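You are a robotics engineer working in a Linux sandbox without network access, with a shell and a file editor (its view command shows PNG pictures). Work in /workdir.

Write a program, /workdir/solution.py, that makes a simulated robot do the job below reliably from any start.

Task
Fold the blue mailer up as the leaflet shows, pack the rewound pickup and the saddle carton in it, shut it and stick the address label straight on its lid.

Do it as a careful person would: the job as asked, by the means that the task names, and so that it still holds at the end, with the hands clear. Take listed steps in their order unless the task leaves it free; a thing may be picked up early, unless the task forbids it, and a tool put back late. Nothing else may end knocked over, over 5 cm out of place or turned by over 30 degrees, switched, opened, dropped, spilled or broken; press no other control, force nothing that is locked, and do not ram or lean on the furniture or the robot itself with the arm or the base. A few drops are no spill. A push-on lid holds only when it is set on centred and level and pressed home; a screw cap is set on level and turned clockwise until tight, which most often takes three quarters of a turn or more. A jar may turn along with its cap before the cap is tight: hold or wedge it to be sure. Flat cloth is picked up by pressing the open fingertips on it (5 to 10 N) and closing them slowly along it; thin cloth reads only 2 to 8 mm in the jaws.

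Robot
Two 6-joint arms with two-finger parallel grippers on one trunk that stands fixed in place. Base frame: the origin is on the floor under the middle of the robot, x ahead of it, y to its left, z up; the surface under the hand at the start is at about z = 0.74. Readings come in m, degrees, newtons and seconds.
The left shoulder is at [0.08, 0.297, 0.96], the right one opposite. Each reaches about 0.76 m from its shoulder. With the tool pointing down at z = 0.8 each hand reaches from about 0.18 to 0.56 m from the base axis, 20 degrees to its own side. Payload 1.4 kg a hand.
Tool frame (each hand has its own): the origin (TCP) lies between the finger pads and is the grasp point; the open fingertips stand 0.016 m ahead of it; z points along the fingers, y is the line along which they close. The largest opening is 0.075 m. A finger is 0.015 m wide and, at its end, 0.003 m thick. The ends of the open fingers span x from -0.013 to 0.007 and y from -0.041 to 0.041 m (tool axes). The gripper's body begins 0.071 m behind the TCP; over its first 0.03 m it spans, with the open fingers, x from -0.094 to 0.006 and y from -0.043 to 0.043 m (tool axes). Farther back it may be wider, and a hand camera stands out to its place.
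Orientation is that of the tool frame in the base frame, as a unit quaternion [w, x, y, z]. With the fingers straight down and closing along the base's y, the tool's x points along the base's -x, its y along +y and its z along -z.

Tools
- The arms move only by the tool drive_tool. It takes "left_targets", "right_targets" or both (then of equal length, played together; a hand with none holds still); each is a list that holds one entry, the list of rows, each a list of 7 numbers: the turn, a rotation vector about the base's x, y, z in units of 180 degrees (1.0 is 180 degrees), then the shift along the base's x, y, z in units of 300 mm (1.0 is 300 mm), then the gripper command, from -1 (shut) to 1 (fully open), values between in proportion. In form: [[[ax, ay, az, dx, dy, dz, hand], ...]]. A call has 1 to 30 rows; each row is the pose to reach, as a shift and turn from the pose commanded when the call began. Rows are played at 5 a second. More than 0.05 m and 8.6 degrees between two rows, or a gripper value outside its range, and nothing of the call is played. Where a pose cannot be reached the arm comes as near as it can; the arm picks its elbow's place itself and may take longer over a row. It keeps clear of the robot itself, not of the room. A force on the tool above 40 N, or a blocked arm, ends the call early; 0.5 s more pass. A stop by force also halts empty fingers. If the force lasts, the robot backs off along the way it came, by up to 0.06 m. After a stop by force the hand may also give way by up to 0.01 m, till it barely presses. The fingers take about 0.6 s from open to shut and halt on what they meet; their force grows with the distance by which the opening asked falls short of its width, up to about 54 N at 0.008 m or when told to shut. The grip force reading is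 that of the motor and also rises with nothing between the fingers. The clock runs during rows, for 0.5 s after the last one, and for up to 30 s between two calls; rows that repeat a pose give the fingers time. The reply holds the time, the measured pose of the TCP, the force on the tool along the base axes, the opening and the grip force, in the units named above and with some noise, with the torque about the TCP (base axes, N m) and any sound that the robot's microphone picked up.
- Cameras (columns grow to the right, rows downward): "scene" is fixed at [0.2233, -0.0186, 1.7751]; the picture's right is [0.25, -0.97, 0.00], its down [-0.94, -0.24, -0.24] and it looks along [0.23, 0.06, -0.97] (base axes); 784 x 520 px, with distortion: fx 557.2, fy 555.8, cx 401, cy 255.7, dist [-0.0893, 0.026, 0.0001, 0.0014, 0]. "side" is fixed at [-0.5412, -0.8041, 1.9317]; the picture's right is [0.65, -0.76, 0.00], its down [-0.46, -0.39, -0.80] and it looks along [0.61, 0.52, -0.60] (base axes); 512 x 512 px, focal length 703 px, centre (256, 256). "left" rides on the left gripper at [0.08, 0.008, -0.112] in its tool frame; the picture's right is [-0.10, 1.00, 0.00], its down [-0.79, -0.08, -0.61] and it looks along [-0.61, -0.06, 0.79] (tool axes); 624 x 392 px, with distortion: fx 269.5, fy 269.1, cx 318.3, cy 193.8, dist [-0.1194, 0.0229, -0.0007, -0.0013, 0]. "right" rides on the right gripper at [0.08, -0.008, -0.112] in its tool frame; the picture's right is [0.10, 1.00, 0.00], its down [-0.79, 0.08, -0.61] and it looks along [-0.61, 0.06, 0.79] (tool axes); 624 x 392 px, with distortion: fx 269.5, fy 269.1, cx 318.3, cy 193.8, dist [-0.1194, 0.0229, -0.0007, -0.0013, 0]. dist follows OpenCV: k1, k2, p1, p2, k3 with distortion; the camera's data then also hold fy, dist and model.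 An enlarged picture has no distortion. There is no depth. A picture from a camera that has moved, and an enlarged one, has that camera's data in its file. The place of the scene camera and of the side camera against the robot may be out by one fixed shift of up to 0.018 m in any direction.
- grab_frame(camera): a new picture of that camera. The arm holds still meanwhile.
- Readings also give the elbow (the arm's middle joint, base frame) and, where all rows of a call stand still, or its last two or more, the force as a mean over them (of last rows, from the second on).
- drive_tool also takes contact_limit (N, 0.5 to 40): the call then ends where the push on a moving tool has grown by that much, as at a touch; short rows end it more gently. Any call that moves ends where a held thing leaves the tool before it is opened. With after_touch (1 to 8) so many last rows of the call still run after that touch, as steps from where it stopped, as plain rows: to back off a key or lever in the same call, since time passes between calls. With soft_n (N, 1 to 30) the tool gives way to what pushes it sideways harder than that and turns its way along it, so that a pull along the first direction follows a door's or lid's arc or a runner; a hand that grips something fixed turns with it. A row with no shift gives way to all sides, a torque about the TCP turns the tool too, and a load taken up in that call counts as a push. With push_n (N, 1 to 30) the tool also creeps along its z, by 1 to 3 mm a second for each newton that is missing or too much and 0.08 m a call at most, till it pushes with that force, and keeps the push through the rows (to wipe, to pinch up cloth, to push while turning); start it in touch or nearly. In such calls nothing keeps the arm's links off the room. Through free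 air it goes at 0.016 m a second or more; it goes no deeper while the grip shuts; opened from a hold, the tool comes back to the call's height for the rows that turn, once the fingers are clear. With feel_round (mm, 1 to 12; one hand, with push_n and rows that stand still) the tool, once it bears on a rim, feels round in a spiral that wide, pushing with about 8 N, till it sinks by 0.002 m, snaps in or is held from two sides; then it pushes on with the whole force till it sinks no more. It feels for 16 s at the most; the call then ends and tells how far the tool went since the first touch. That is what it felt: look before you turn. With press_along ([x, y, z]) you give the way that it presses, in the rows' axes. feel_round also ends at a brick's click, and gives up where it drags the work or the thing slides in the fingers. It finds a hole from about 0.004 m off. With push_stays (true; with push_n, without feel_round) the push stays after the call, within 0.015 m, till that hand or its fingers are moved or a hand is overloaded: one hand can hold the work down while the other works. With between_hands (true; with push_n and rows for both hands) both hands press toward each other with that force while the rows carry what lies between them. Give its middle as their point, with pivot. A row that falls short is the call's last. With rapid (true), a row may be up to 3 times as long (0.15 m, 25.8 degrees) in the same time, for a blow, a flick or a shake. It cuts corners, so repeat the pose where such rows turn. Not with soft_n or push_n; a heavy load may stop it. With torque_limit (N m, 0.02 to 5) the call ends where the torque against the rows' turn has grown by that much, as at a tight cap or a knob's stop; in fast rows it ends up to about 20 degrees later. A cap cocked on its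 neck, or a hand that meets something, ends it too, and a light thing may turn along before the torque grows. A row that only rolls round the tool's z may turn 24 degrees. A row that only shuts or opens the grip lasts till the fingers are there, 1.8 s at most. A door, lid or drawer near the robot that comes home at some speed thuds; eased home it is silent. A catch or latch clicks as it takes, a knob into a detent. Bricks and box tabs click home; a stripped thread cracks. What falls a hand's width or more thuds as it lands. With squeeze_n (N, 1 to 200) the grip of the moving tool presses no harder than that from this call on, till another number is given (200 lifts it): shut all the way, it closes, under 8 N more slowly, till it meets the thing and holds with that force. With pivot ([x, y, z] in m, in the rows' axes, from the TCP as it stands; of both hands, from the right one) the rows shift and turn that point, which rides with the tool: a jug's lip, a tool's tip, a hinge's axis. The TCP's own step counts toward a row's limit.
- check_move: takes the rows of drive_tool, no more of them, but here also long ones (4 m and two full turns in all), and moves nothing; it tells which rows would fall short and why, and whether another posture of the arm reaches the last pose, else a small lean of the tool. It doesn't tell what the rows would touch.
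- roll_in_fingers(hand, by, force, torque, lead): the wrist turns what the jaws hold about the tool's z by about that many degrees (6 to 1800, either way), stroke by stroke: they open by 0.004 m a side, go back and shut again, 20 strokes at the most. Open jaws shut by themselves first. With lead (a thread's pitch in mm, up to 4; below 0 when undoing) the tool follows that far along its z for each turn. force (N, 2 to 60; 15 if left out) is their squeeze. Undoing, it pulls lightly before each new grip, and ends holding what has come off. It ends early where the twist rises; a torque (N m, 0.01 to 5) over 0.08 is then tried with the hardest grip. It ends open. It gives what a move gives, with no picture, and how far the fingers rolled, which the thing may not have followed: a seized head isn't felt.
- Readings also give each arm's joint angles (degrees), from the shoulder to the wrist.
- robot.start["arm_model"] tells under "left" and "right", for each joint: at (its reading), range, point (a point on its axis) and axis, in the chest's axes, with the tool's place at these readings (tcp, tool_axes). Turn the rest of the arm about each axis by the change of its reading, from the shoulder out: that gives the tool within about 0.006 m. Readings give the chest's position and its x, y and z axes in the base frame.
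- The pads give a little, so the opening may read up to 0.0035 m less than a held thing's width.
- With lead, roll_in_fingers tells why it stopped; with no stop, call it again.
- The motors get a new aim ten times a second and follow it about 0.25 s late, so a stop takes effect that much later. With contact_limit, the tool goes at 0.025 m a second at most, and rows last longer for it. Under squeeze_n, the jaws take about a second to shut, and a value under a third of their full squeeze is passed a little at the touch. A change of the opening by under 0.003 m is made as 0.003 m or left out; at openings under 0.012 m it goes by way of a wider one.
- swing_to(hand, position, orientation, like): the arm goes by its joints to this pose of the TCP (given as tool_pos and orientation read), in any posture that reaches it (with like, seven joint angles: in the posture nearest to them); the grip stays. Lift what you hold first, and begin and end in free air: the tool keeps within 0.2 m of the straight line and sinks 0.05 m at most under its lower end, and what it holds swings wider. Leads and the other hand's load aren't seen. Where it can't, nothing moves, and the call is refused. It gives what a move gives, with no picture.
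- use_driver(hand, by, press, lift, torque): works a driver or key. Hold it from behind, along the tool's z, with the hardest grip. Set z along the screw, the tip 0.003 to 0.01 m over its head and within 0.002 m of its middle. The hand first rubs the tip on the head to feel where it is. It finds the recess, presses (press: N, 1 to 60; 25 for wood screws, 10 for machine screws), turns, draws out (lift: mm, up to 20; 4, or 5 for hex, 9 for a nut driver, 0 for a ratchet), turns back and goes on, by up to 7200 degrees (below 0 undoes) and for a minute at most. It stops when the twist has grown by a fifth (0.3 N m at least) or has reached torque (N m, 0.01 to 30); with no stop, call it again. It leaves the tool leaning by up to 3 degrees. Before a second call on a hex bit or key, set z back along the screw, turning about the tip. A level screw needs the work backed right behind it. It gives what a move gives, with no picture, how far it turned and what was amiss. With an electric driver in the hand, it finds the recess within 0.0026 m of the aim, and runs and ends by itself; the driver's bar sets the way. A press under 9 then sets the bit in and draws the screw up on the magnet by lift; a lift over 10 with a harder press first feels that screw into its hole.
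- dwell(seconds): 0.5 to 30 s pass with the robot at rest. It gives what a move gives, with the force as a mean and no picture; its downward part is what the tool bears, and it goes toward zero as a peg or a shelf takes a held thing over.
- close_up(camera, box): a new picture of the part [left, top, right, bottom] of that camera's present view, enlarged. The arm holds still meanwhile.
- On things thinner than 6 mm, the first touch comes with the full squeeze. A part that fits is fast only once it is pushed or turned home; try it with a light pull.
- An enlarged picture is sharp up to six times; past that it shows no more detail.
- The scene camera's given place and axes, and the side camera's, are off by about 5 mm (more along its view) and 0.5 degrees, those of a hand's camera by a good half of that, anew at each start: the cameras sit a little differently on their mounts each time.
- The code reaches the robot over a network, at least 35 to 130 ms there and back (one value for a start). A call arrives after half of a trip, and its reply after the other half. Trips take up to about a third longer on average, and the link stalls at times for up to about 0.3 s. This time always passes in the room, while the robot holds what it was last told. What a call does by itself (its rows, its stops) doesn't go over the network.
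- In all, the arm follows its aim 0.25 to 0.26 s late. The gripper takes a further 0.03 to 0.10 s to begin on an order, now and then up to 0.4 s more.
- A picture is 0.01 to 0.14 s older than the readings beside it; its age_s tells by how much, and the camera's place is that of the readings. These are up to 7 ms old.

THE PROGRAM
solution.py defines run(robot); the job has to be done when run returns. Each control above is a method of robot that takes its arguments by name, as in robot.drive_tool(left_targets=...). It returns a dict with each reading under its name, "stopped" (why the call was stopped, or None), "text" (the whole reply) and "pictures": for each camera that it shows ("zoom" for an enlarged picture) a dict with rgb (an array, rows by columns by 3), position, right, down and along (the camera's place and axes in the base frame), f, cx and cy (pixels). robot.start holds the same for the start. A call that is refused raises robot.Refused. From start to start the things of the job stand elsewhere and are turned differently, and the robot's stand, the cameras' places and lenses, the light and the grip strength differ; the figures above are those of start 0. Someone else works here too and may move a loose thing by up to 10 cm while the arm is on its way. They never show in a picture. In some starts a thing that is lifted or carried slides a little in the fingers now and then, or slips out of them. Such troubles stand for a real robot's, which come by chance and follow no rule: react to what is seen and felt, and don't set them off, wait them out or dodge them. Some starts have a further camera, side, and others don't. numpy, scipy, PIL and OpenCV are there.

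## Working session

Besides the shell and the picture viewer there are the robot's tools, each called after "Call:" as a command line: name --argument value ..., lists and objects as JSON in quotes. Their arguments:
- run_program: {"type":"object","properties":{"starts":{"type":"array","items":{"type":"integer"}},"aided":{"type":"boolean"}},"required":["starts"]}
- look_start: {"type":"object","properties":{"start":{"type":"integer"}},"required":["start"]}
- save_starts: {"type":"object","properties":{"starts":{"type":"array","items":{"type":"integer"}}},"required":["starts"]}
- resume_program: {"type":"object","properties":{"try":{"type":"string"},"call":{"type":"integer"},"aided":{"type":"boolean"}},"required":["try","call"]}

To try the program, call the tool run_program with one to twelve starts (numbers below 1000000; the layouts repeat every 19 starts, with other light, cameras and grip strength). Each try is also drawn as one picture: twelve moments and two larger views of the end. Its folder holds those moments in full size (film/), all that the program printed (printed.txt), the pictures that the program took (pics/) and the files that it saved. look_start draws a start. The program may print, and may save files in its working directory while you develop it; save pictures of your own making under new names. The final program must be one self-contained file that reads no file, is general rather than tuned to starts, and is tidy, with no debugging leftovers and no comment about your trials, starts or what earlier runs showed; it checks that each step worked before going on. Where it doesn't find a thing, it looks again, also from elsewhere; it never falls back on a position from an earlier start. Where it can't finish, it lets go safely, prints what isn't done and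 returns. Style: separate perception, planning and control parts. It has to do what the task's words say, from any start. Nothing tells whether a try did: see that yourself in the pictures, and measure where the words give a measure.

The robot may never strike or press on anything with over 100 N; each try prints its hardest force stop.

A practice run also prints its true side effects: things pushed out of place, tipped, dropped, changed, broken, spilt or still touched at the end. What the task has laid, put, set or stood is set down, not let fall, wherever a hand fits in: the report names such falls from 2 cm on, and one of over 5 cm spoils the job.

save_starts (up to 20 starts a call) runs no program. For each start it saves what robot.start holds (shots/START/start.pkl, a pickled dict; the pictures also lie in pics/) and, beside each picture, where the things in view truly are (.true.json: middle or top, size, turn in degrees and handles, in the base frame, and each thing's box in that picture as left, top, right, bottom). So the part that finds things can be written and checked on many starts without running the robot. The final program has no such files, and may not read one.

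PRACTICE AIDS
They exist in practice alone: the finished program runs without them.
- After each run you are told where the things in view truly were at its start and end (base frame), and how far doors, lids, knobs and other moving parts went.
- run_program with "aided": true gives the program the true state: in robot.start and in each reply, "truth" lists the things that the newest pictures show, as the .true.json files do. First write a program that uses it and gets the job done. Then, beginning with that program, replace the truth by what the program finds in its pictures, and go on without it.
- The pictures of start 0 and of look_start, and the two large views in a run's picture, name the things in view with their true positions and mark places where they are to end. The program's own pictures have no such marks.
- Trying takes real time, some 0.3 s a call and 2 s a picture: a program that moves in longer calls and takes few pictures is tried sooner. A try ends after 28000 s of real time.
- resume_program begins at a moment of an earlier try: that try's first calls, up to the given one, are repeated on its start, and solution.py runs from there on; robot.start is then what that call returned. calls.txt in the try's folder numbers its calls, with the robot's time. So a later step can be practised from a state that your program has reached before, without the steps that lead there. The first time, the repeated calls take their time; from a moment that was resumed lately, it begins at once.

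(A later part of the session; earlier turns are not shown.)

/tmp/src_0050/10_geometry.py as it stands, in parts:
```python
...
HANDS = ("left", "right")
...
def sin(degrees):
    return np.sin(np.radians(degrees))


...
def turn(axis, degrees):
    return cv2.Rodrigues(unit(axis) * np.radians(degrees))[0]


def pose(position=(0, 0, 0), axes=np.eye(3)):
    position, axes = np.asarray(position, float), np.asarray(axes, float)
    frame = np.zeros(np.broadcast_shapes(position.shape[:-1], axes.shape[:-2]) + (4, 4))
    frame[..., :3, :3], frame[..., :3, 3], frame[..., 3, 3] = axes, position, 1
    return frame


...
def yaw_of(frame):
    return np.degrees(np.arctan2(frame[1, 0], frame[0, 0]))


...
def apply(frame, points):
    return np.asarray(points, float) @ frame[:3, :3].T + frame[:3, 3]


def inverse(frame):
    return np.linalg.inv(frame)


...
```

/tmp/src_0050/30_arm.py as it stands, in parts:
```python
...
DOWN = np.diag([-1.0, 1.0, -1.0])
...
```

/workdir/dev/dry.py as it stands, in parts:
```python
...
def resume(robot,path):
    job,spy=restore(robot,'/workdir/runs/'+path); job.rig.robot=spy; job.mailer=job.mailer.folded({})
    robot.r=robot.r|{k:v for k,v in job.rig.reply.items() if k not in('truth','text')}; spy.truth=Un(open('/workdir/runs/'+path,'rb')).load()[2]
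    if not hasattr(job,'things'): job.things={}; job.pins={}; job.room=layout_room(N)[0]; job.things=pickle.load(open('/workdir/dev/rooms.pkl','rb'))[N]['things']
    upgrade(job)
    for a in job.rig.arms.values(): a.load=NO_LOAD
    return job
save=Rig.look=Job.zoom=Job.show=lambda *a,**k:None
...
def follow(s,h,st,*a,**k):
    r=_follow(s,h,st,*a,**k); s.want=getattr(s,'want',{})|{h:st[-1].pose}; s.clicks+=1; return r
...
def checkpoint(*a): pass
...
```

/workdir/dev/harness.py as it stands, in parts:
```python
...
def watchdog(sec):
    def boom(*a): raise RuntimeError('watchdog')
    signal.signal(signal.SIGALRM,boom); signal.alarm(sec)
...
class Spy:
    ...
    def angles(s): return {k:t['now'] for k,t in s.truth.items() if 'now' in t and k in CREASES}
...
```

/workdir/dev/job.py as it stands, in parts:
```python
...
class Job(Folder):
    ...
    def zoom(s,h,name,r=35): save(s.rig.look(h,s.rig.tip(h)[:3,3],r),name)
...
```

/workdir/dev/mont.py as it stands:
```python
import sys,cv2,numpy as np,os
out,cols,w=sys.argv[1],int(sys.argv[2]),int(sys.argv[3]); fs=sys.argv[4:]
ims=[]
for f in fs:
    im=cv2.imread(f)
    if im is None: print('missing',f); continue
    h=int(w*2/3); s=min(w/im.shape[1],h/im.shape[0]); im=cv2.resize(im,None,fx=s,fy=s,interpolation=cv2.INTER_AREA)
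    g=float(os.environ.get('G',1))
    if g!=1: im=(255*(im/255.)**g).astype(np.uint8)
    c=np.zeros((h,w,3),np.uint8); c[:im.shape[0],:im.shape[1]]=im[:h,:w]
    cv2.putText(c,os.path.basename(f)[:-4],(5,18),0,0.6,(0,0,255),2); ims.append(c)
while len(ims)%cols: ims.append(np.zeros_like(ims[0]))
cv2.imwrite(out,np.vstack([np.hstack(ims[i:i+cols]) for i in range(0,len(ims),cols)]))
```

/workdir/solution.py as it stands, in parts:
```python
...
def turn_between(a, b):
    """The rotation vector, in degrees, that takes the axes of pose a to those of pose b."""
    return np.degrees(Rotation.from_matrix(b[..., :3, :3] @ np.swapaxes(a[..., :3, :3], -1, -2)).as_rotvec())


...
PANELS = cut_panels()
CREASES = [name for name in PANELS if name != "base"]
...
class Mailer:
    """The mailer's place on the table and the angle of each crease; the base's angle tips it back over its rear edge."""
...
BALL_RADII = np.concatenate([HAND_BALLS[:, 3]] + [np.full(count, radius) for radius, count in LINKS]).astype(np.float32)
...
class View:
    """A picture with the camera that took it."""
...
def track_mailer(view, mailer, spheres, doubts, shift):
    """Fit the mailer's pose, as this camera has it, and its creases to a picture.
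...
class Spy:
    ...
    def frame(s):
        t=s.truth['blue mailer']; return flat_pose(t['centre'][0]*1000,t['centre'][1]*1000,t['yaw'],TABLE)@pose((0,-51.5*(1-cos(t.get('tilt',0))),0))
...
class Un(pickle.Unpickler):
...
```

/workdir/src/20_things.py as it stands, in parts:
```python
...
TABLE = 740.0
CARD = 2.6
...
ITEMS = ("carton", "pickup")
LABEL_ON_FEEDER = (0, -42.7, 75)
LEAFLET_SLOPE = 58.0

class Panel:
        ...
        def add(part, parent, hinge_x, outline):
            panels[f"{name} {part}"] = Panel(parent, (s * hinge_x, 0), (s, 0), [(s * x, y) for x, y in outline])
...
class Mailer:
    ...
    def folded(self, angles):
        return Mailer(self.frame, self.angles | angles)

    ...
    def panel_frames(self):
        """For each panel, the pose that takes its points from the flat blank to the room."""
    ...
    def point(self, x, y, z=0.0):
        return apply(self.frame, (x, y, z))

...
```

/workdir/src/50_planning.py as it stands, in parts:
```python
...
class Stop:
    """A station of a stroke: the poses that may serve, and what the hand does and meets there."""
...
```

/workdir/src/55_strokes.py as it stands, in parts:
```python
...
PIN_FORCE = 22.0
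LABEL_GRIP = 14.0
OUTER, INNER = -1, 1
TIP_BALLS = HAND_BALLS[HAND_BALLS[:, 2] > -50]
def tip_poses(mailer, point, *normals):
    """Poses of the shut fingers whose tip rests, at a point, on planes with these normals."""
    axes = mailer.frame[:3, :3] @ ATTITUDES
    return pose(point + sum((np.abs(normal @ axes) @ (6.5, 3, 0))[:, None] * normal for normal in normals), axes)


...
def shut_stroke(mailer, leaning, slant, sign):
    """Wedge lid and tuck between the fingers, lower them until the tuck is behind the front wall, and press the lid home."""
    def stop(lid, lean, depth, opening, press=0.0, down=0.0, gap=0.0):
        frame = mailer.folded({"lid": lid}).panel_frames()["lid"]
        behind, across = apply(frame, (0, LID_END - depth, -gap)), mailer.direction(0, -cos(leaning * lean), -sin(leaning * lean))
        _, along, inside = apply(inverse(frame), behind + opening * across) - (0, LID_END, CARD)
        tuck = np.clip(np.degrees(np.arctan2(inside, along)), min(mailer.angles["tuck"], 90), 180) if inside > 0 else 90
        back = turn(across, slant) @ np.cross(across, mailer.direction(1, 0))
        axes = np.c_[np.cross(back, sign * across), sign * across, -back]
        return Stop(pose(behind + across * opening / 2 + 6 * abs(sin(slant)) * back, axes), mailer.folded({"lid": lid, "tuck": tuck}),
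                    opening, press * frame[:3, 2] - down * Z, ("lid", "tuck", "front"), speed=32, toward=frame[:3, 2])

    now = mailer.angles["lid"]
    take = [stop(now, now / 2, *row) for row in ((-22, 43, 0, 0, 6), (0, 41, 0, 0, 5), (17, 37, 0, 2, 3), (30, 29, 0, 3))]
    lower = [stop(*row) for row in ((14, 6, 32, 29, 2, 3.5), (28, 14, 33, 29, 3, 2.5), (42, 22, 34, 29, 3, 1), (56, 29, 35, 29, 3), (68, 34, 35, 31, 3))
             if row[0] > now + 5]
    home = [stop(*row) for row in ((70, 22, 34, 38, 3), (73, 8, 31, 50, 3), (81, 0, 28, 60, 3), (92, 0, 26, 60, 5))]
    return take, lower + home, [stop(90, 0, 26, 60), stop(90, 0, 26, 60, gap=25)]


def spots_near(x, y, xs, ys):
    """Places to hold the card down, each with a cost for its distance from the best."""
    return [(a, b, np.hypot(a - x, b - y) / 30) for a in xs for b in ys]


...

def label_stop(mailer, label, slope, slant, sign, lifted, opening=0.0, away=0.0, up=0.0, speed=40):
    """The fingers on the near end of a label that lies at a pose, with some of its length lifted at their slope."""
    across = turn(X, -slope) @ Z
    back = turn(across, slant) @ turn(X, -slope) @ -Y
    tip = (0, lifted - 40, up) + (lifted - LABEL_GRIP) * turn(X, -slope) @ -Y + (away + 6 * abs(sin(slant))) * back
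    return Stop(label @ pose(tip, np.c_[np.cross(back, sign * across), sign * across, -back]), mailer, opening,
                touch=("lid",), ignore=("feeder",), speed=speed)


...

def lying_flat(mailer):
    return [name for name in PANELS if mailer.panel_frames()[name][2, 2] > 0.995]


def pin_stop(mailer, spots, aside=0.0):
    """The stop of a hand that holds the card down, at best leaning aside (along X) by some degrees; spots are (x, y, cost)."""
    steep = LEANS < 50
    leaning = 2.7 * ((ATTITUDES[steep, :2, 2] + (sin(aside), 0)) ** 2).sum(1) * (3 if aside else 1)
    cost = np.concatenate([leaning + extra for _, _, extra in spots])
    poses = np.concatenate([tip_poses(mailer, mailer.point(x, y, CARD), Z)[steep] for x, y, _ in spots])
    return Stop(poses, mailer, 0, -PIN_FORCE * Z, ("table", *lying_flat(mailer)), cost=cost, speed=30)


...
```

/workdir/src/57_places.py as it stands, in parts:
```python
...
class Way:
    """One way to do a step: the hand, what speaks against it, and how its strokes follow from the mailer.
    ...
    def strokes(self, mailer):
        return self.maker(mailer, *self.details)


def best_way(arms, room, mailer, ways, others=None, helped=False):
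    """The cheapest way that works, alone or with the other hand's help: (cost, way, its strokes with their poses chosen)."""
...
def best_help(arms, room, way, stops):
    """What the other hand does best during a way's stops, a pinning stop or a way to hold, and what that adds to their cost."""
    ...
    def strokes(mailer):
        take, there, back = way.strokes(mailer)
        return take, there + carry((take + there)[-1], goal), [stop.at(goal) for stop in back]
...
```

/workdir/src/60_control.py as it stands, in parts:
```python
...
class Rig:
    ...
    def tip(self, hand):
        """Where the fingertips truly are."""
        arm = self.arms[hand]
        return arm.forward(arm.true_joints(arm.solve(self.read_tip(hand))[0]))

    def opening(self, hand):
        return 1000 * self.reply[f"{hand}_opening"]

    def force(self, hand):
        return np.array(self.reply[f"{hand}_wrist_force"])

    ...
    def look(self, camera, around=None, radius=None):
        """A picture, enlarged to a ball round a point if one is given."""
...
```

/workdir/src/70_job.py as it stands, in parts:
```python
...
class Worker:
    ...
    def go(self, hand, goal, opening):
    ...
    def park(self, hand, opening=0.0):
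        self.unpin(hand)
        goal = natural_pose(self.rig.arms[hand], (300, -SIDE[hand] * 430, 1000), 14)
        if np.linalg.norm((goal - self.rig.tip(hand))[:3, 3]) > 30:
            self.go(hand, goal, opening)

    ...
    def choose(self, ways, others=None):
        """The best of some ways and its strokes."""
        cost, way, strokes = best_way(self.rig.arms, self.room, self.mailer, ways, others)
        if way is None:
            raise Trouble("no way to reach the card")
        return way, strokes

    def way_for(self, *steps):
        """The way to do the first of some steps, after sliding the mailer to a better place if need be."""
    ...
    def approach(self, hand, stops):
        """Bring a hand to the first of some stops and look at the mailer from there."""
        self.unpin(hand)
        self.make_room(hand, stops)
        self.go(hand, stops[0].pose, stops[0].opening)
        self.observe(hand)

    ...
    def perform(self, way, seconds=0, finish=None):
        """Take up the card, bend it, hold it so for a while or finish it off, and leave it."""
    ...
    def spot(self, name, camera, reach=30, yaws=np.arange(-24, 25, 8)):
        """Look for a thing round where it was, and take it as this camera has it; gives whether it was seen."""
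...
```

Call:
resume_program --try "076_start3" --call 375 --aided true

```text
start 3: the program ran to its end; ended at 936 s after 24 calls; force stops 0; side effects: none; picture: runs/077_start3/film.png
truly, at the start (base frame, m): blue mailer middle [0.355, -0.138, 0.741], turned -66.0 degrees; rewound pickup middle [0.29, 0.15, 0.748], turned 126.0 degrees; blue mailer inside top [0.358, -0.136, 0.743], turned -66.0 degrees; saddle carton middle [0.476, 0.147, 0.748], turned 41.0 degrees; address label middle [0.341, -0.446, 0.815], turned -94.0 degrees; blue mailer right front ear middle [0.325, -0.263, 0.741], turned to -0.0 degrees (shut 90.0, open 0.0); blue mailer front wall middle [0.282, -0.171, 0.741], turned to 0.0 degrees (shut 90.0, open 0.0); blue mailer right outer wall middle [0.401, -0.24, 0.741], turned to -0.0 degrees (shut 90.0, open 0.0); blue mailer right wall top middle [0.414, -0.27, 0.741], turned to -0.0 degrees (shut 90.0, open 0.0); blue mailer right inner wall middle [0.427, -0.298, 0.741], turned to -0.0 degrees (shut 90.0, open 0.0); label feeder middle [0.383, -0.45, 0.777], turned -94.0 degrees; blue mailer right back ear middle [0.469, -0.198, 0.741], turned to 0.0 degrees (shut 90.0, open 0.0); blue mailer left front ear middle [0.241, -0.077, 0.741], turned to -0.0 degrees (shut 90.0, open 0.0); blue mailer back wall middle [0.428, -0.104, 0.741], turned to -0.0 degrees (shut 90.0, open 0.0); blue mailer left outer wall middle [0.309, -0.035, 0.741], turned to -0.0 degrees (shut 90.0, open 0.0); blue mailer left wall top middle [0.295, -0.006, 0.741], turned to -0.0 degrees (shut 90.0, open 0.0)
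truly, at the end (base frame, m): blue mailer middle [0.361, -0.135, 0.741], turned -81.0 degrees; rewound pickup middle [0.347, -0.136, 0.752], turned 101.0 degrees; blue mailer inside top [0.365, -0.134, 0.743], turned -81.0 degrees; address label middle [0.376, -0.152, 0.81], turned -82.0 degrees; label feeder middle [0.383, -0.45, 0.777], turned -94.0 degrees; blue mailer right wall top middle [0.374, -0.214, 0.8], turned to 79.9 degrees (shut 90.0, open 0.0); machine head middle [0.359, -0.591, 0.763], turned -86.0 degrees; blue mailer right lid wing middle [0.369, -0.205, 0.789], turned to 94.1 degrees (shut 90.0, open 0.0); blue mailer right front ear middle [0.345, -0.219, 0.769], turned to 89.4 degrees (shut 90.0, open 0.0); blue mailer right outer wall middle [0.374, -0.217, 0.771], turned to 89.6 degrees (shut 90.0, open 0.0); blue mailer right inner wall middle [0.373, -0.21, 0.773], turned to 99.3 degrees (shut 90.0, open 0.0); machine head middle [0.359, -0.645, 0.763], turned -96.0 degrees; blue mailer tuck flap middle [0.314, -0.142, 0.795], turned to 100.0 degrees (shut 90.0, open 0.0); blue mailer lid middle [0.363, -0.135, 0.81], turned to 76.9 degrees (shut 90.0, open 0.0); blue mailer front wall middle [0.31, -0.143, 0.77], turned to 89.3 degrees (shut 90.0, open 0.0); machine head middle [0.359, -0.695, 0.763], turned -87.0 degrees
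truly, parts that move: blue mailer right front ear turns from 90 (shut) to 0 (open) degrees: -0 at the start, -0 to 89.4 on the way, 89.4 at the end; blue mailer front wall turns from 90 (shut) to 0 (open) degrees: 0 at the start, 0 to 89.3 on the way, 89.3 at the end; blue mailer right outer wall turns from 90 (shut) to 0 (open) degrees: -0 at the start, -0 to 89.6 on the way, 89.6 at the end; blue mailer right wall top turns from 90 (shut) to 0 (open) degrees: -0 at the start, -0 to 79.9 on the way, 79.9 at the end; blue mailer right inner wall turns from 90 (shut) to 0 (open) degrees: -0 at the start, -0 to 99.3 on the way, 99.3 at the end; blue mailer right back ear turns from 90 (shut) to 0 (open) degrees: 0 at the start, 0 to 0 on the way, 0 at the end; blue mailer left front ear turns from 90 (shut) to 0 (open) degrees: -0 at the start, -0 to 89.4 on the way, 89.4 at the end; blue mailer back wall turns from 90 (shut) to 0 (open) degrees: -0 at the start, -0 to 91.2 on the way, 91.1 at the end
0.0
[377] seen r d[-2,0,-3]y0 
[379] lay0 fresh [ 19  16 123] -1 49 [ 93 153] tip [ 21  -6 146] o 0.4 F [ 0 -1  2] [396 -95]
[381] lay1 fresh [20 17 98] -1 49 [ 68 128] tip [ 22  -5 121] o 0.4 F [0 0 1] [396 -95]
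[383] lay2 fresh [19 15 90] -1 46 [ 61 119] tip [ 22  -8 112] o 0.4 F [1 1 1] [396 -95]
[385] lay3 fresh [20 16 82] -1 30 [ 61 104] tip [ 23 -14  97] o 0.4 F [1 1 2] [396 -95]
[387] lay4 fresh [19 15 76] -1 12 [61 92] tip [ 22 -16  85] o 0.4 F [0 0 1] [396 -95]
[389] lay5 fresh [19 15 73] -1 5 [61 85] tip [ 22 -17  78] o 0.4 F [-1  0  3] [396 -95]
CK laid 389
[391] out0 fresh [19 12 70] -1 9 [61 79] tip [ 22 -19  76] o 10.1 F [-1 -1  2] [396 -95]
[393] out1 fresh [22  4 71] -2 16 [61 82] tip [ 25 -27  78] o 10.1 F [ 1  1 -1] [396 -95]
[395] out2 fresh [29 -8 76] -6 25 [61 91] tip [ 29 -38  86] o 10.1 F [ 1  1 -1] [396 -95]
[397] out3 fresh [ 43 -32  84] -14 44 [ 61 108] tip [ 39 -57 102] o 10.1 F [1 0 0] [396 -95]
[399] end fresh [19 12 70] -1 12 [61 78] tip [ 271 -215  257] o 0.0 F [-1  1 -2] [ 361 -135]
```

```bash
cd /workdir/runs/077_start3; G=0.8 python3 ../../dev/mont.py /tmp/m.png 4 400 a0.jpg a2.jpg a3.jpg a5.jpg b0.jpg b2.jpg b3.jpg c0.jpg
```

```text
(no output)
```

View /tmp/m.png

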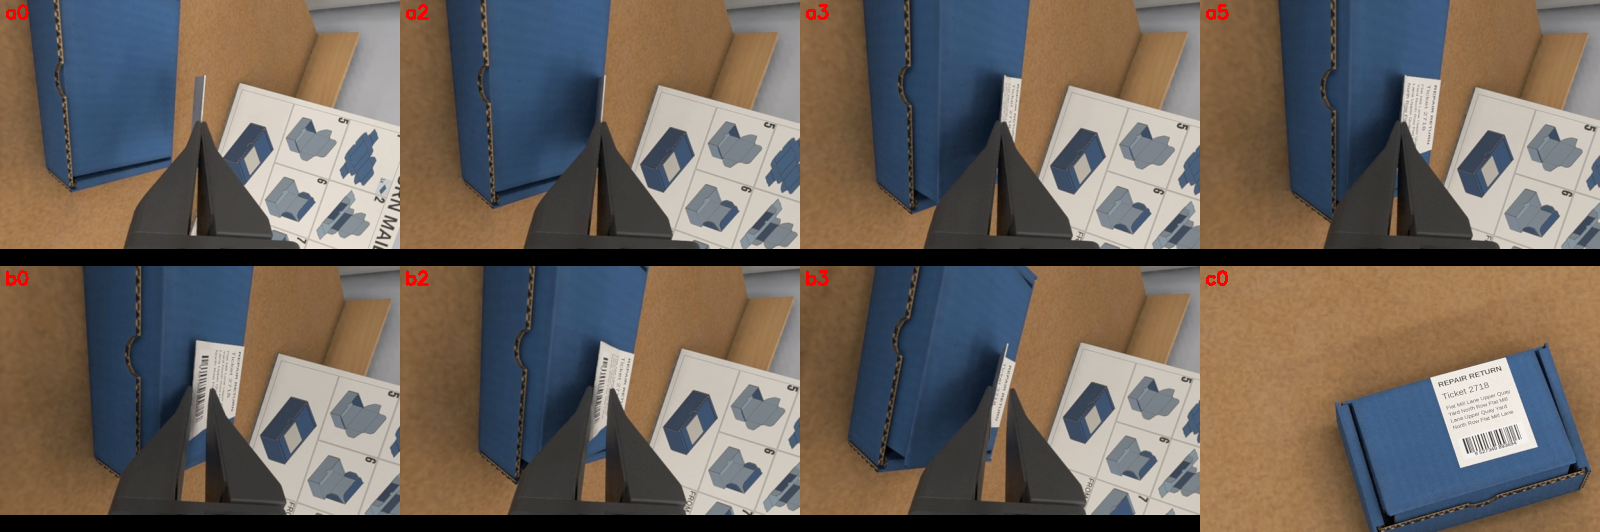

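```bash
cd /workdir; cat > dev/t5.py <<'EOF'
exec(open('/workdir/solution.py').read())
import glob
for f in sorted(glob.glob('/workdir/runs/0[5-7]*/ck_*.pkl')):
    try: j,n,t=Un(open(f,'rb')).load()
    except Exception as e: print(f,e); continue
    print(f[14:],round(j.mailer.frame[2,3],1),end=' | ')
EOF
python3 dev/t5.py; echo; grep -h "pin " runs/0[56]*/printed.txt | cut -c1-110 | head -30; cat dev/v4.py
```

```text
050_start3/ck_112.pkl 736.9 | 050_start3/ck_119.pkl 736.9 | 050_start3/ck_130.pkl 739.7 | 050_start3/ck_137.pkl 739.4 | 050_start3/ck_154.pkl 737.2 | 050_start3/ck_176.pkl 740.0 | 051_start3/ck_curl.pkl 736.9 | 052_start3/ck_curl.pkl 737.1 | 053_start3/ck_164.pkl 737.3 | 053_start3/ck_brace.pkl 737.6 | 056_start3/ck_left.pkl 737.9 | 057_start3/ck_left.pkl 737.9 | 058_start3/ck_left2.pkl 737.9 | 059_start3/ck_left3.pkl 737.9 | 060_start3/ck_left4.pkl 737.9 | 061_start3/ck_left4.pkl 737.9 | 062_start3/ck_164.pkl 737.4 | 062_start3/ck_184.pkl 741.1 | 062_start3/ck_193.pkl 738.9 | 062_start3/ck_200.pkl 737.6 | 063_start3/ck_193.pkl 738.8 | 063_start3/ck_201.pkl 739.8 | 063_start3/ck_208.pkl 738.7 | 063_start3/ck_227.pkl 743.6 | 063_start3/ck_box.pkl 745.1 | 065_start3/ck_241.pkl 740.2 | 065_start3/ck_250.pkl 738.8 | 065_start3/ck_259.pkl 738.6 | 065_start3/ck_packed.pkl 740.1 | 066_start3/ck_277.pkl 741.6 | 066_start3/ck_294.pkl 741.6 | 066_start3/ck_312.pkl 741.6 | 066_start3/ck_327.pkl 741.6 | 067_start3/ck_277.pkl 740.4 | 068_start3/ck_285.pkl 741.4 | 070_start3/ck_305.pkl 748.0 | 070_start3/ck_325.pkl 744.8 | 071_start3/ck_349.pkl 740.2 | 071_start3/ck_wings.pkl 744.3 | 072_start3/ck_349.pkl 741.7 | 073_start3/ck_352.pkl 744.9 | 075_start3/ck_shut.pkl 745.4 | 076_start3/ck_peeled.pkl 745.4 | 077_start3/ck_laid.pkl 742.4 | 
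[105] pin 24@-30c2  r[52,-6,1] e[7,-6,-4] F[0,-2,21] o0.0 M[0,1]y0t0 
[123] pin 12@-135c179  l[-49,-3,2] e[-4,-3,-2] F[-2,-1,22] o0.0 M[0,0]y-0t0 lbe=74/77
[141] pin 12@-90c-22  r[49,-5,1] e[4,-5,-3] F[1,0,21] o0.0 M[0,0]y0t0 rfe=88/84 rbe=85/82 back=69/72 lbe=74/77
[157] pin 36@-10c-25  r[29,-4,5] e[4,-4,-2] F[0,-2,22] o0.0 M[0,0]y-0t0 rfe=88/84 rbe=85/82 lo=0/4 lt=26/13 li
[157] pin 36@-10c-25  r[30,-5,4] e[5,-5,-3] F[1,0,21] o0.0 M[0,0]y-0t0 rfe=88/84 rbe=85/82 lo=0/4 lt=26/13 li=
[157] pin 36@-50c-96  r[32,9,1] e[7,-9,-6] F[1,-3,22] o0.0 M[0,0]y-0t0 
[157] pin 12@-45c1  r[46,-4,3] e[1,-4,-1] F[0,0,20] o0.0 M[0,0]y-0t0 
[157] pin 12@-45c1  r[46,-4,4] e[1,-4,0] F[0,-1,21] o0.0 M[0,0]y-0t0 
[195] pin 24@-120c178  l[-33,9,-1] e[-8,-9,-6] F[0,0,23] o0.0 M[0,0]y-0t0 
import sys,glob
exec(open('/workdir/solution.py').read())
R={}
for n in range(19):
    st=pickle.load(open(f'shots/{n}/start.pkl','rb')); T={}
    for f in glob.glob(f'shots/{n}/pics/*.true.json'):
        d=json.load(open(f))
        for x in (d if isinstance(d,list) else d.get('things',d)): T[x['name']]=x
    v=View(st['pictures']['scene'])
    if n<10: v=View(pickle.load(open(f'runs/027_start{n}/scene.pkl','rb'))[0])
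    L=pickle.load(open('dev/layouts.pkl','rb'))[n]; tp=lambda k: flat_pose(*L[k],TABLE)
    th={'leaflet':find_figure(v,'leaflet',(660,0),220,np.arange(-110,-69,3)),'feeder':tp('address label')@pose((0,42.7,0)),'carton':tp('saddle carton'),'pickup':tp('rewound pickup')}
    e=table_edges(v); R[n]=dict(things=th,edges=e,mailer=tp('blue mailer')); print(n,e,th['leaflet'][:2,3],round(yaw_of(th['leaflet'])))
pickle.dump(R,open('dev/rooms.pkl','wb'))
```

```bash
cd /workdir; python3 - <<'EOF'
p='/workdir/src/55_strokes.py'; s=open(p).read()
a=s.index("def label_stop("); b=s.index("def lying_flat(")
s=s[:a]+'''def label_stop(mailer, label, grip, tip, opening=0.0, away=0.0, speed=40):
    """The fingers, at a slope and a slant, on the near end of a label; their tips at a point in the frame where it lies."""
    slope, slant, sign = grip
    across = turn(X, -slope) @ Z
    back = turn(across, slant) @ turn(X, -slope) @ -Y
    axes = np.c_[np.cross(back, sign * across), sign * across, -back]
    return Stop(label @ pose(tip + (away + 6 * abs(sin(slant))) * back, axes), mailer, opening, touch=("lid",), ignore=("feeder",), speed=speed)


def peel_stroke(mailer, label, grip):
    """Grip the end of the label that overhangs the feeder, and peel the label off."""
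    def stop(lifted, *more, up=0.0):
        stop = label_stop(mailer, label, grip, (0, lifted - 40, up) - (lifted - LABEL_GRIP) * turn(X, -grip[0]) @ Y, *more)
        stop.apart = True
        return stop

    return [stop(25, 52, 45), stop(25, 52, 20), stop(25, 52), stop(25, 0, 0, 25)], [stop(45), stop(65), stop(80)], [stop(80, up=45)]


def stick_stroke(mailer, grip, amiss=np.eye(4)):
    """Set the far end of the held label on the lid, lower the rest about it, and draw the fingers out."""
    def stop(slope, *more, up=0.0):
        chord = (80 - LABEL_GRIP) * (1 - 0.1 * np.radians(hanging - slope) ** 2)
        return label_stop(mailer, mailer.frame @ pose(LABEL_ON_LID) @ inverse(amiss), grip, (0, 40, up) - chord * turn(X, -slope) @ Y, *more)

    hanging = grip[0] + LABEL_DROOP
    there = [stop(slope) for slope in np.linspace(hanging, 12, 5)]
    return [stop(hanging, up=30), stop(hanging, up=6)], there, [stop(12, 8, away) for away in (0, 14, 28, 50)]


def smooth_stroke(mailer, pitch, roll):
    """Press the label down, row by row from the hinge to the front; the last row presses the lid home as well."""
    def stop(y, opening, up, force=0.0):
        axes = turn(X, pitch) @ turn(Z, roll) @ DOWN
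        return Stop(mailer.frame @ pose(np.add(LABEL_ON_LID, (0, y, up + 6 * abs(sin(pitch)))), axes), mailer, opening, -force * Z, ("lid", "tuck"), speed=60)

    rows = [(y, opening) for opening in (0, 38) for y in np.linspace(34, -34, 6)]
    presses = [stop(*row, *press) for row in rows for press in ((9,), (0, 4), (0, 9), (0, 9), (9,))]
    return [stop(*rows[0], 30)], presses, [stop(*rows[-1], 40)]


def peel_ways(label):
    return [Way("right", abs(slope - 42) / 10 + abs(slant) / 20, peel_stroke, label, (slope, slant, sign))
            for slope in (36, 45, 54) for slant in (0, 20, -20) for sign in (1, -1)]


def stick_ways(mailer, peels):
    return [Way("right", peel.cost, stick_stroke, peel.details[1], spots=spots_near(20, 18, (5, 20), (10, 25))) for peel in peels]


def smooth_ways(mailer):
    return [Way(hand, abs(pitch) / 20 + (hand == "right"), smooth_stroke, pitch, roll) for hand in HANDS for pitch in (0, 15, 28) for roll in (90, -90)]


'''+s[b:]
s=s.replace("LABEL_GRIP = 14.0\n","LABEL_GRIP, LABEL_DROOP = 12.0, 4.0\n")
s=s.replace("if mailer.panel_frames()[name][2, 2] > 0.995]","if abs(mailer.panel_frames()[name][2, 2]) > 0.995]")
s=s.replace("tip_poses(mailer, mailer.point(x, y, CARD), Z)","tip_poses(mailer, mailer.point(x, y, LID_TOP if mailer.angles[\"lid\"] > 80 else CARD), Z)")
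s=s.replace("(56, 29, 35, 29, 3), (68, 34, 35, 31, 3))","(56, 29, 35, 29, 3), (68, 34, 35, 30, 3), (76, 36, 35, 31, 3))")
s=s.replace("((70, 22, 34, 38, 3), (73, 8, 31, 50, 3), (81, 0, 28, 60, 3), (92, 0, 26, 60, 5))","((76, 22, 34, 38, 3), (78, 8, 31, 50, 3), (84, 0, 28, 60, 3), (96, 0, 26, 60, 8))")
open(p,'w').write(s)
p='/workdir/src/20_things.py'; s=open(p).read()
s=s.replace("LABEL_ON_FEEDER = (0, -42.7, 75)\n","LID_TOP = 60.5\nLABEL_ON_FEEDER, LABEL_ON_LID = (0, -42.7, 75), (22, 1, LID_TOP)\n")
open(p,'w').write(s)
EOF
cat > dev/e42.py <<'EOF'
def lab(j,tag,h='right'):
    spy=j.rig.robot; t=spy.truth['address label']; I=inverse(spy.frame()); r=lambda v:np.round(v).astype(int)
    print(f'[{spy.n}]',tag,'fresh' if 'address label' in spy.fresh else 'old',r(apply(I,np.array(t['centre'])*1000)),round(t['yaw']-yaw_of(spy.frame())),t['tilt'],r(np.array(t.get('foot_top_z'))*1000-740),'tip',r(apply(inverse(j.mailer.frame),j.rig.tip(h)[:3,3])),'o',round(j.rig.opening(h),1),'F',r(j.rig.force(h)),r(spy.frame()[:2,3]),spy.angles()['lid'])
def run(robot):
    watchdog(600)
    j=resume(robot,'075_start3/ck_shut.pkl'); rig=j.rig; spy=rig.robot; h='right'; arm=rig.arms[h]
    def level(): j.mailer.frame[2,3]=TABLE; j.mailer=j.mailer.folded({})
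    level()
    L=lambda: j.things['feeder']@pose(LABEL_ON_FEEDER)
    peels=[w for w in peel_ways(L()) if best_way(rig.arms,j.room,j.mailer,[w])[1]]
    way=j.way_for(lambda m:stick_ways(m,peels)); grip=way.details[0]; print(grip)
    take,there,back=peel_stroke(j.mailer,L(),grip)
    j.go(h,take[0].pose,take[0].opening); j.spot('feeder',h,12,np.arange(-4,5,2))
    take,there,back=peel_stroke(j.mailer,L(),grip)
    rig.follow(h,take[1:3],3); j.zoom(h,'a1',50); lab(j,'open')
    rig.follow(h,take[3:],4); j.zoom(h,'a2',50); lab(j,'shut')
    rig.follow(h,there+back); j.zoom(h,'a3',70); lab(j,'peeled')
    j.approach(h,sum(way.strokes(j.mailer),[])); level()
    take,there,back=j.choose([way])[1]
    save(rig.look('scene',j.mailer.point(0,0,60),100),'c0'); lab(j,'hover'); checkpoint(j,rig,'hover')
    for i,s in enumerate(take[1:]+there):
        rig.follow(h,[s],2); j.zoom(h,f'b{i}',70); lab(j,f'lay{i}')
    pin=best_help(rig.arms,j.room,way,there[-1:]+back)[1]; j.pins[h]=[None]
    j.pin('left',pin); del j.pins[h]
    for i,s in enumerate(back):
        rig.follow(h,[s],2); j.zoom(h,f'o{i}',70); lab(j,f'out{i}')
    j.perform(j.choose(smooth_ways(j.mailer))[0])
    for h in HANDS: j.park(h)
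    save(rig.look('scene',j.mailer.point(0,0,60),100),'c1'); lab(j,'end')
EOF
dev/mk.sh dev/e42.py; python3 dev/dry.py 3 2>&1 | grep -v "^\[" | tail
```

```text
01:37:07
(45, 0, 1)
way right stick_stroke[(45,0,1)] 0s 45@-90c-180
way right smooth_stroke[0,90] 0s 0@-180c-90
sim s 60.4
```

Call:
resume_program --try "075_start3" --call 359 --aided true

```text
start 3: the program ran to its end; ended at 977 s after 45 calls; force stops 0; side effects: none; picture: runs/078_start3/film.png
truly, at the start (base frame, m): blue mailer middle [0.355, -0.138, 0.741], turned -66.0 degrees; rewound pickup middle [0.29, 0.15, 0.748], turned 126.0 degrees; blue mailer inside top [0.358, -0.136, 0.743], turned -66.0 degrees; saddle carton middle [0.476, 0.147, 0.748], turned 41.0 degrees; address label middle [0.341, -0.446, 0.815], turned -94.0 degrees; blue mailer right front ear middle [0.325, -0.263, 0.741], turned to -0.0 degrees (shut 90.0, open 0.0); blue mailer front wall middle [0.282, -0.171, 0.741], turned to 0.0 degrees (shut 90.0, open 0.0); blue mailer right outer wall middle [0.401, -0.24, 0.741], turned to -0.0 degrees (shut 90.0, open 0.0); blue mailer right wall top middle [0.414, -0.27, 0.741], turned to -0.0 degrees (shut 90.0, open 0.0); blue mailer right inner wall middle [0.427, -0.298, 0.741], turned to -0.0 degrees (shut 90.0, open 0.0); label feeder middle [0.383, -0.45, 0.777], turned -94.0 degrees; blue mailer right back ear middle [0.469, -0.198, 0.741], turned to 0.0 degrees (shut 90.0, open 0.0); blue mailer left front ear middle [0.241, -0.077, 0.741], turned to -0.0 degrees (shut 90.0, open 0.0); blue mailer back wall middle [0.428, -0.104, 0.741], turned to -0.0 degrees (shut 90.0, open 0.0); blue mailer left outer wall middle [0.309, -0.035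, 0.741], turned to -0.0 degrees (shut 90.0, open 0.0); blue mailer left wall top middle [0.295, -0.006, 0.741], turned to -0.0 degrees (shut 90.0, open 0.0)
truly, at the end (base frame, m): blue mailer middle [0.396, -0.096, 0.741], turned -68.0 degrees; blue mailer inside top [0.4, -0.095, 0.743], turned -68.0 degrees; address label middle [0.412, -0.115, 0.8], turned -68.0 degrees; label feeder middle [0.383, -0.45, 0.777], turned -94.0 degrees; machine head middle [0.359, -0.591, 0.763], turned -86.0 degrees; machine head middle [0.359, -0.645, 0.763], turned -96.0 degrees; blue mailer right wall top middle [0.426, -0.171, 0.8], turned to 79.9 degrees (shut 90.0, open 0.0); blue mailer right front ear middle [0.398, -0.181, 0.769], turned to 89.5 degrees (shut 90.0, open 0.0); blue mailer right outer wall middle [0.427, -0.174, 0.771], turned to 89.6 degrees (shut 90.0, open 0.0); blue mailer right inner wall middle [0.424, -0.167, 0.773], turned to 99.3 degrees (shut 90.0, open 0.0); blue mailer right lid wing middle [0.423, -0.161, 0.776], turned to 94.1 degrees (shut 90.0, open 0.0); machine head middle [0.359, -0.695, 0.763], turned -87.0 degrees; blue mailer front wall middle [0.348, -0.115, 0.77], turned to 89.3 degrees (shut 90.0, open 0.0); blue mailer tuck flap middle [0.351, -0.114, 0.77], turned to 88.5 degrees (shut 90.0, open 0.0); blue mailer lid middle [0.396, -0.096, 0.797], turned to 91.2 degrees (shut 90.0, open 0.0); machine head middle [0.359, -0.749, 0.763], turned -93.0 degrees
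truly, parts that move: blue mailer right front ear turns from 90 (shut) to 0 (open) degrees: -0 at the start, -0 to 89.5 on the way, 89.5 at the end; blue mailer front wall turns from 90 (shut) to 0 (open) degrees: 0 at the start, 0 to 89.3 on the way, 89.3 at the end; blue mailer right outer wall turns from 90 (shut) to 0 (open) degrees: -0 at the start, -0 to 89.6 on the way, 89.6 at the end; blue mailer right wall top turns from 90 (shut) to 0 (open) degrees: -0 at the start, -0 to 79.9 on the way, 79.9 at the end; blue mailer right inner wall turns from 90 (shut) to 0 (open) degrees: -0 at the start, -0 to 99.3 on the way, 99.3 at the end; blue mailer right back ear turns from 90 (shut) to 0 (open) degrees: 0 at the start, 0 to 0 on the way, 0 at the end; blue mailer left front ear turns from 90 (shut) to 0 (open) degrees: -0 at the start, -0 to 89.4 on the way, 89.4 at the end; blue mailer back wall turns from 90 (shut) to 0 (open) degrees: -0 at the start, -0 to 91.3 on the way, 91.2 at the end
(45, 0, 1)
[361] spot feeder right True [ 389.2 -450.8] -96 d [0.7 0. ] true [383, -450, 777] -94 t0
[363] open fresh [ 305 -182   75] -26 0 [75 76] tip [ 293 -202   87] o 51.8 F [-1  0  2] [396 -95] 90.5
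[365] shut fresh [ 310 -176   84] -27 1 [75 94] tip [ 293 -202   89] o 0.0 F [-4  1  4] [396 -95] 90.5
[367] peeled fresh [ 311 -170  140] -27 48 [110 170] tip [ 298 -187  166] o 0.0 F [ 1  1 -1] [396 -95] 90.5
[369] seen r d[0,1,0]y0 
way right stick_stroke[(45,0,1)] 0s 45@-90c180
[370] hover fresh [ 25  16 118] 0 49 [ 88 148] tip [ 22  -7 144] o 0.0 F [-1 -1  0] [396 -95] 90.5
CK hover 370
[372] lay0 fresh [23 21 96] 0 49 [ 66 126] tip [ 21  -3 121] o 0.0 F [0 0 2] [396 -95] 90.5
[374] lay1 fresh [23 21 90] 0 46 [ 61 119] tip [ 21  -4 114] o 0.0 F [ 1 -1  0] [396 -95] 89.9
[376] lay2 fresh [24 16 86] 0 37 [ 61 111] tip [ 21 -11 107] o 0.0 F [0 0 1] [396 -95] 75.7
[378] lay3 fresh [24 13 82] 0 29 [ 62 103] tip [ 22 -17  98] o 0.0 F [1 0 2] [396 -95] 75.7
[380] lay4 fresh [23 12 77] 0 13 [62 93] tip [ 22 -20  89] o 0.0 F [-1  0  2] [396 -95] 75.9
[382] lay5 fresh [23 15 73] 0 6 [61 86] tip [ 21 -18  81] o 0.0 F [0 0 4] [396 -95] 82.9
[384] pin 24@180c180  l[11,23,55] e[-9,-2,-8] F[-2,-1,20] o0.0 M[0,0]y-0t0 
[386] out0 fresh [25 10 68] 0 3 [58 77] tip [ 22 -20  76] o 7.9 F [ 0  0 -1] [396 -95] 91.4
[388] out1 fresh [25  7 60] 0 3 [58 61] tip [ 22 -31  85] o 7.9 F [ 1  0 -1] [396 -95] 91.4
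[390] out2 fresh [24  8 60] 0 3 [58 61] tip [ 21 -41  94] o 7.9 F [ 1  0 -2] [396 -96] 91.4
[392] out3 fresh [24  8 60] 0 3 [58 61] tip [ 21 -57 110] o 7.9 F [ 2  0 -1] [396 -96] 91.4
way right smooth_stroke[0,90] 0s 0@-180c-90
[396] seen r d[0,-1,3]y-1 
[397] 1/1 r[22,35,91] e[0,0,0] F[1,-1,0] o0.0 M[0,0]y0t0 
[400] 60/60 r[21,-34,67] e[-1,-1,-3] F[0,0,-1] o38.2 M[0,0]y0t0 
[401] 1/1 r[22,-34,98] e[0,-1,-2] F[0,0,-3] o38.2 M[0,0]y0t0 
[402] seen r d[1,-1,1]y0 
CK 402 402
[404] end fresh [24  8 60] 0 2 [58 61] tip [ 270 -213  257] o 0.0 F [1 0 1] [396 -96] 91.2
```

```bash
cd /workdir/runs/078_start3; G=0.8 python3 ../../dev/mont.py /tmp/m.png 4 400 a1.jpg a2.jpg c0.jpg b1.jpg b2.jpg b5.jpg o1.jpg c1.jpg
```

```text
(no output)
```

View /tmp/m.png

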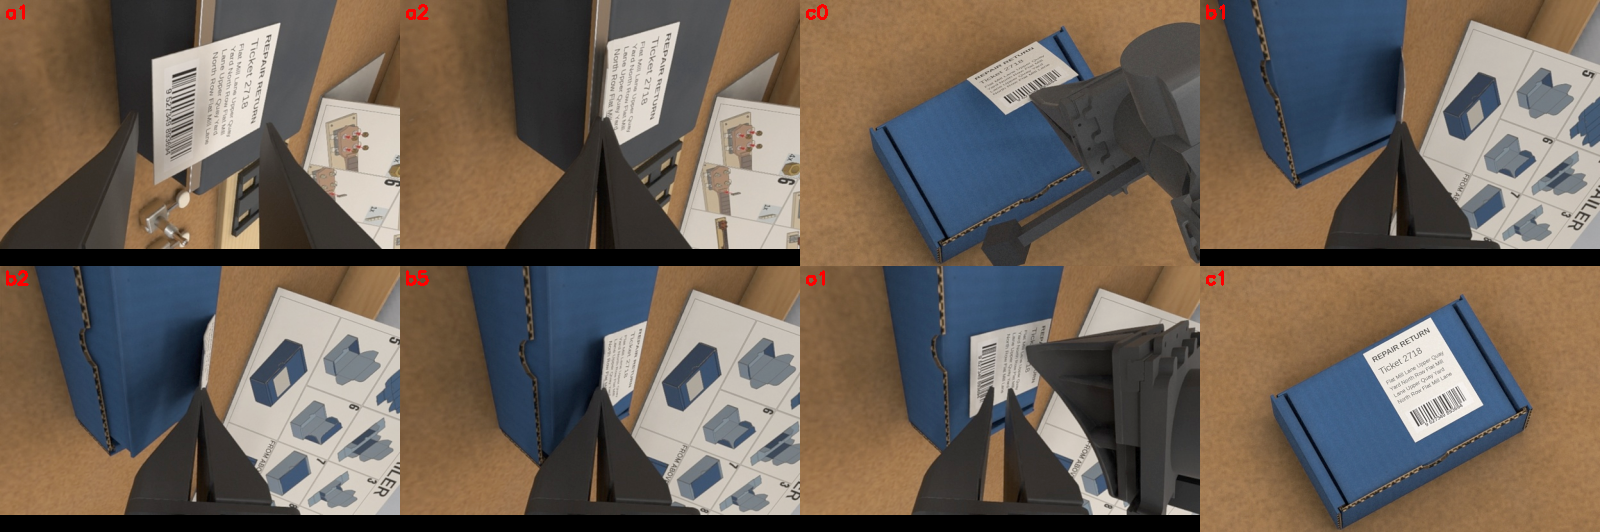

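```bash
cd /workdir
ls runs/*/views/*.pkl | wc -l; cat > dev/vw.py <<'EOF'
import glob
def load_view(f):
    d=pickle.load(open(f,'rb')); rgb=cv2.imdecode(d['jpg'],1)
    v=View(dict(rgb=rgb,right=X,down=Y,along=Z,position=(0,0,0),f=1,cx=0,cy=0))
    for k in ('frame','given','focal','centre','dist','hand'): setattr(v,k,d[k])
    v.arms=np.concatenate([np.c_[b,BALL_RADII] for b in d['balls']])
    return v,d
EOF
cat > dev/t6.py <<'EOF'
exec(open('/workdir/solution.py').read()); exec(open('/workdir/dev/vw.py').read())
for f in sorted(glob.glob('/workdir/runs/0[5-7]*/views/*.pkl'))[::3]:
    v,d=load_view(f); F=d['truth'].copy(); F[2,3]=TABLE; m=Mailer(F,d['angles'])
    s=track_mailer(v,m,v.arms,dict.fromkeys(PANELS,1e-6)|{k:1. if k in d['fresh'] else 3. for k in CREASES},5)
    e=inverse(F)@s.mailer.frame
    print(f[14:17]+f[-8:-4],(v.hand or 's')[0],int(s.good),np.round(e[:3,3]).astype(int),np.round(turn_between(np.eye(4),e),1),end=' | ')
EOF
python3 dev/t6.py | fold -w 200
```

```text
240
050/107 l 1 [ 0  0 -2] [ 0.3  0.2 -0.1] | 050/119 l 1 [ 0 -1 -2] [-0.3  0.1 -0.3] | 050/132 r 1 [ 0  0 -1] [0.2 0.1 0. ] | 050/154 l 1 [ 0  0 -2] [ 0.3 -0.1 -0.2] | 050/180 s 1 [-1  0 -1] [-0.9 -0.7 -
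0.3] | 052/174 l 1 [-2 -1 -1] [-0.2 -0.  -0. ] | 053/168 r 1 [-1  1  0] [-0.2 -0.2 -0.4] | 053/193 l 1 [0 0 1] [ 0.2  0.2 -0. ] | 055/177 l 1 [ 0  0 -3] [-0.5  0.3  0.1] | 062/159 l 1 [-2  0 -6] [-0.4
  0.9 -0.4] | 062/171 l 1 [ 0  0 -3] [-0.3  0.3 -0.1] | 062/193 l 1 [ 0  1 -1] [ 0.4  0.  -0. ] | 063/189 l 1 [1 1 0] [ 0.2 -0.1  0.2] | 063/201 r 1 [0 0 0] [ 0.1  0.1 -0.1] | 063/211 l 1 [ 0  0 -2] [
 0.3  0.2 -0. ] | 063/231 s 1 [-1  2 -1] [-0.4 -0.2  0.4] | 065/247 l 1 [-1  1 -2] [-0.1  0.5 -0.2] | 066/263 l 1 [ 0 -2  0] [-0.8  0.1 -0.2] | 066/280 r 0 [ 0 -4  0] [ 0.1 -0.   0.6] | 066/298 l 0 [ 
0 -1  0] [ 0.  -0.   0.1] | 066/316 r 0 [0 0 0] [0. 0. 0.] | 067/263 l 1 [ 0  1 -1] [ 0.1  0.5 -0.5] | 067/280 r 0 [  8 -21  -7] [ 0.3  1.5 -0. ] | 068/285 r 1 [0 0 1] [-0.2 -0.1  0.1] | 070/305 l 1 [
 1  4 -5] [-0.   1.2  0.5] | 070/325 r 1 [0 1 3] [0.9 0.1 0.2] | 071/349 r 0 [3 1 1] [ 0.1  0.5 -0.1] | 072/349 r 0 [-6  1  0] [-0.1 -0.5 -0.6] | 073/352 r 1 [ 0 -1  1] [-0.5  0.3 -0.3] | 075/354 r 1 
[1 0 1] [ 0.1 -0.1 -0.1] | 078/369 r 1 [-1  0 -1] [-0.5  0.3 -0.1] | 
```

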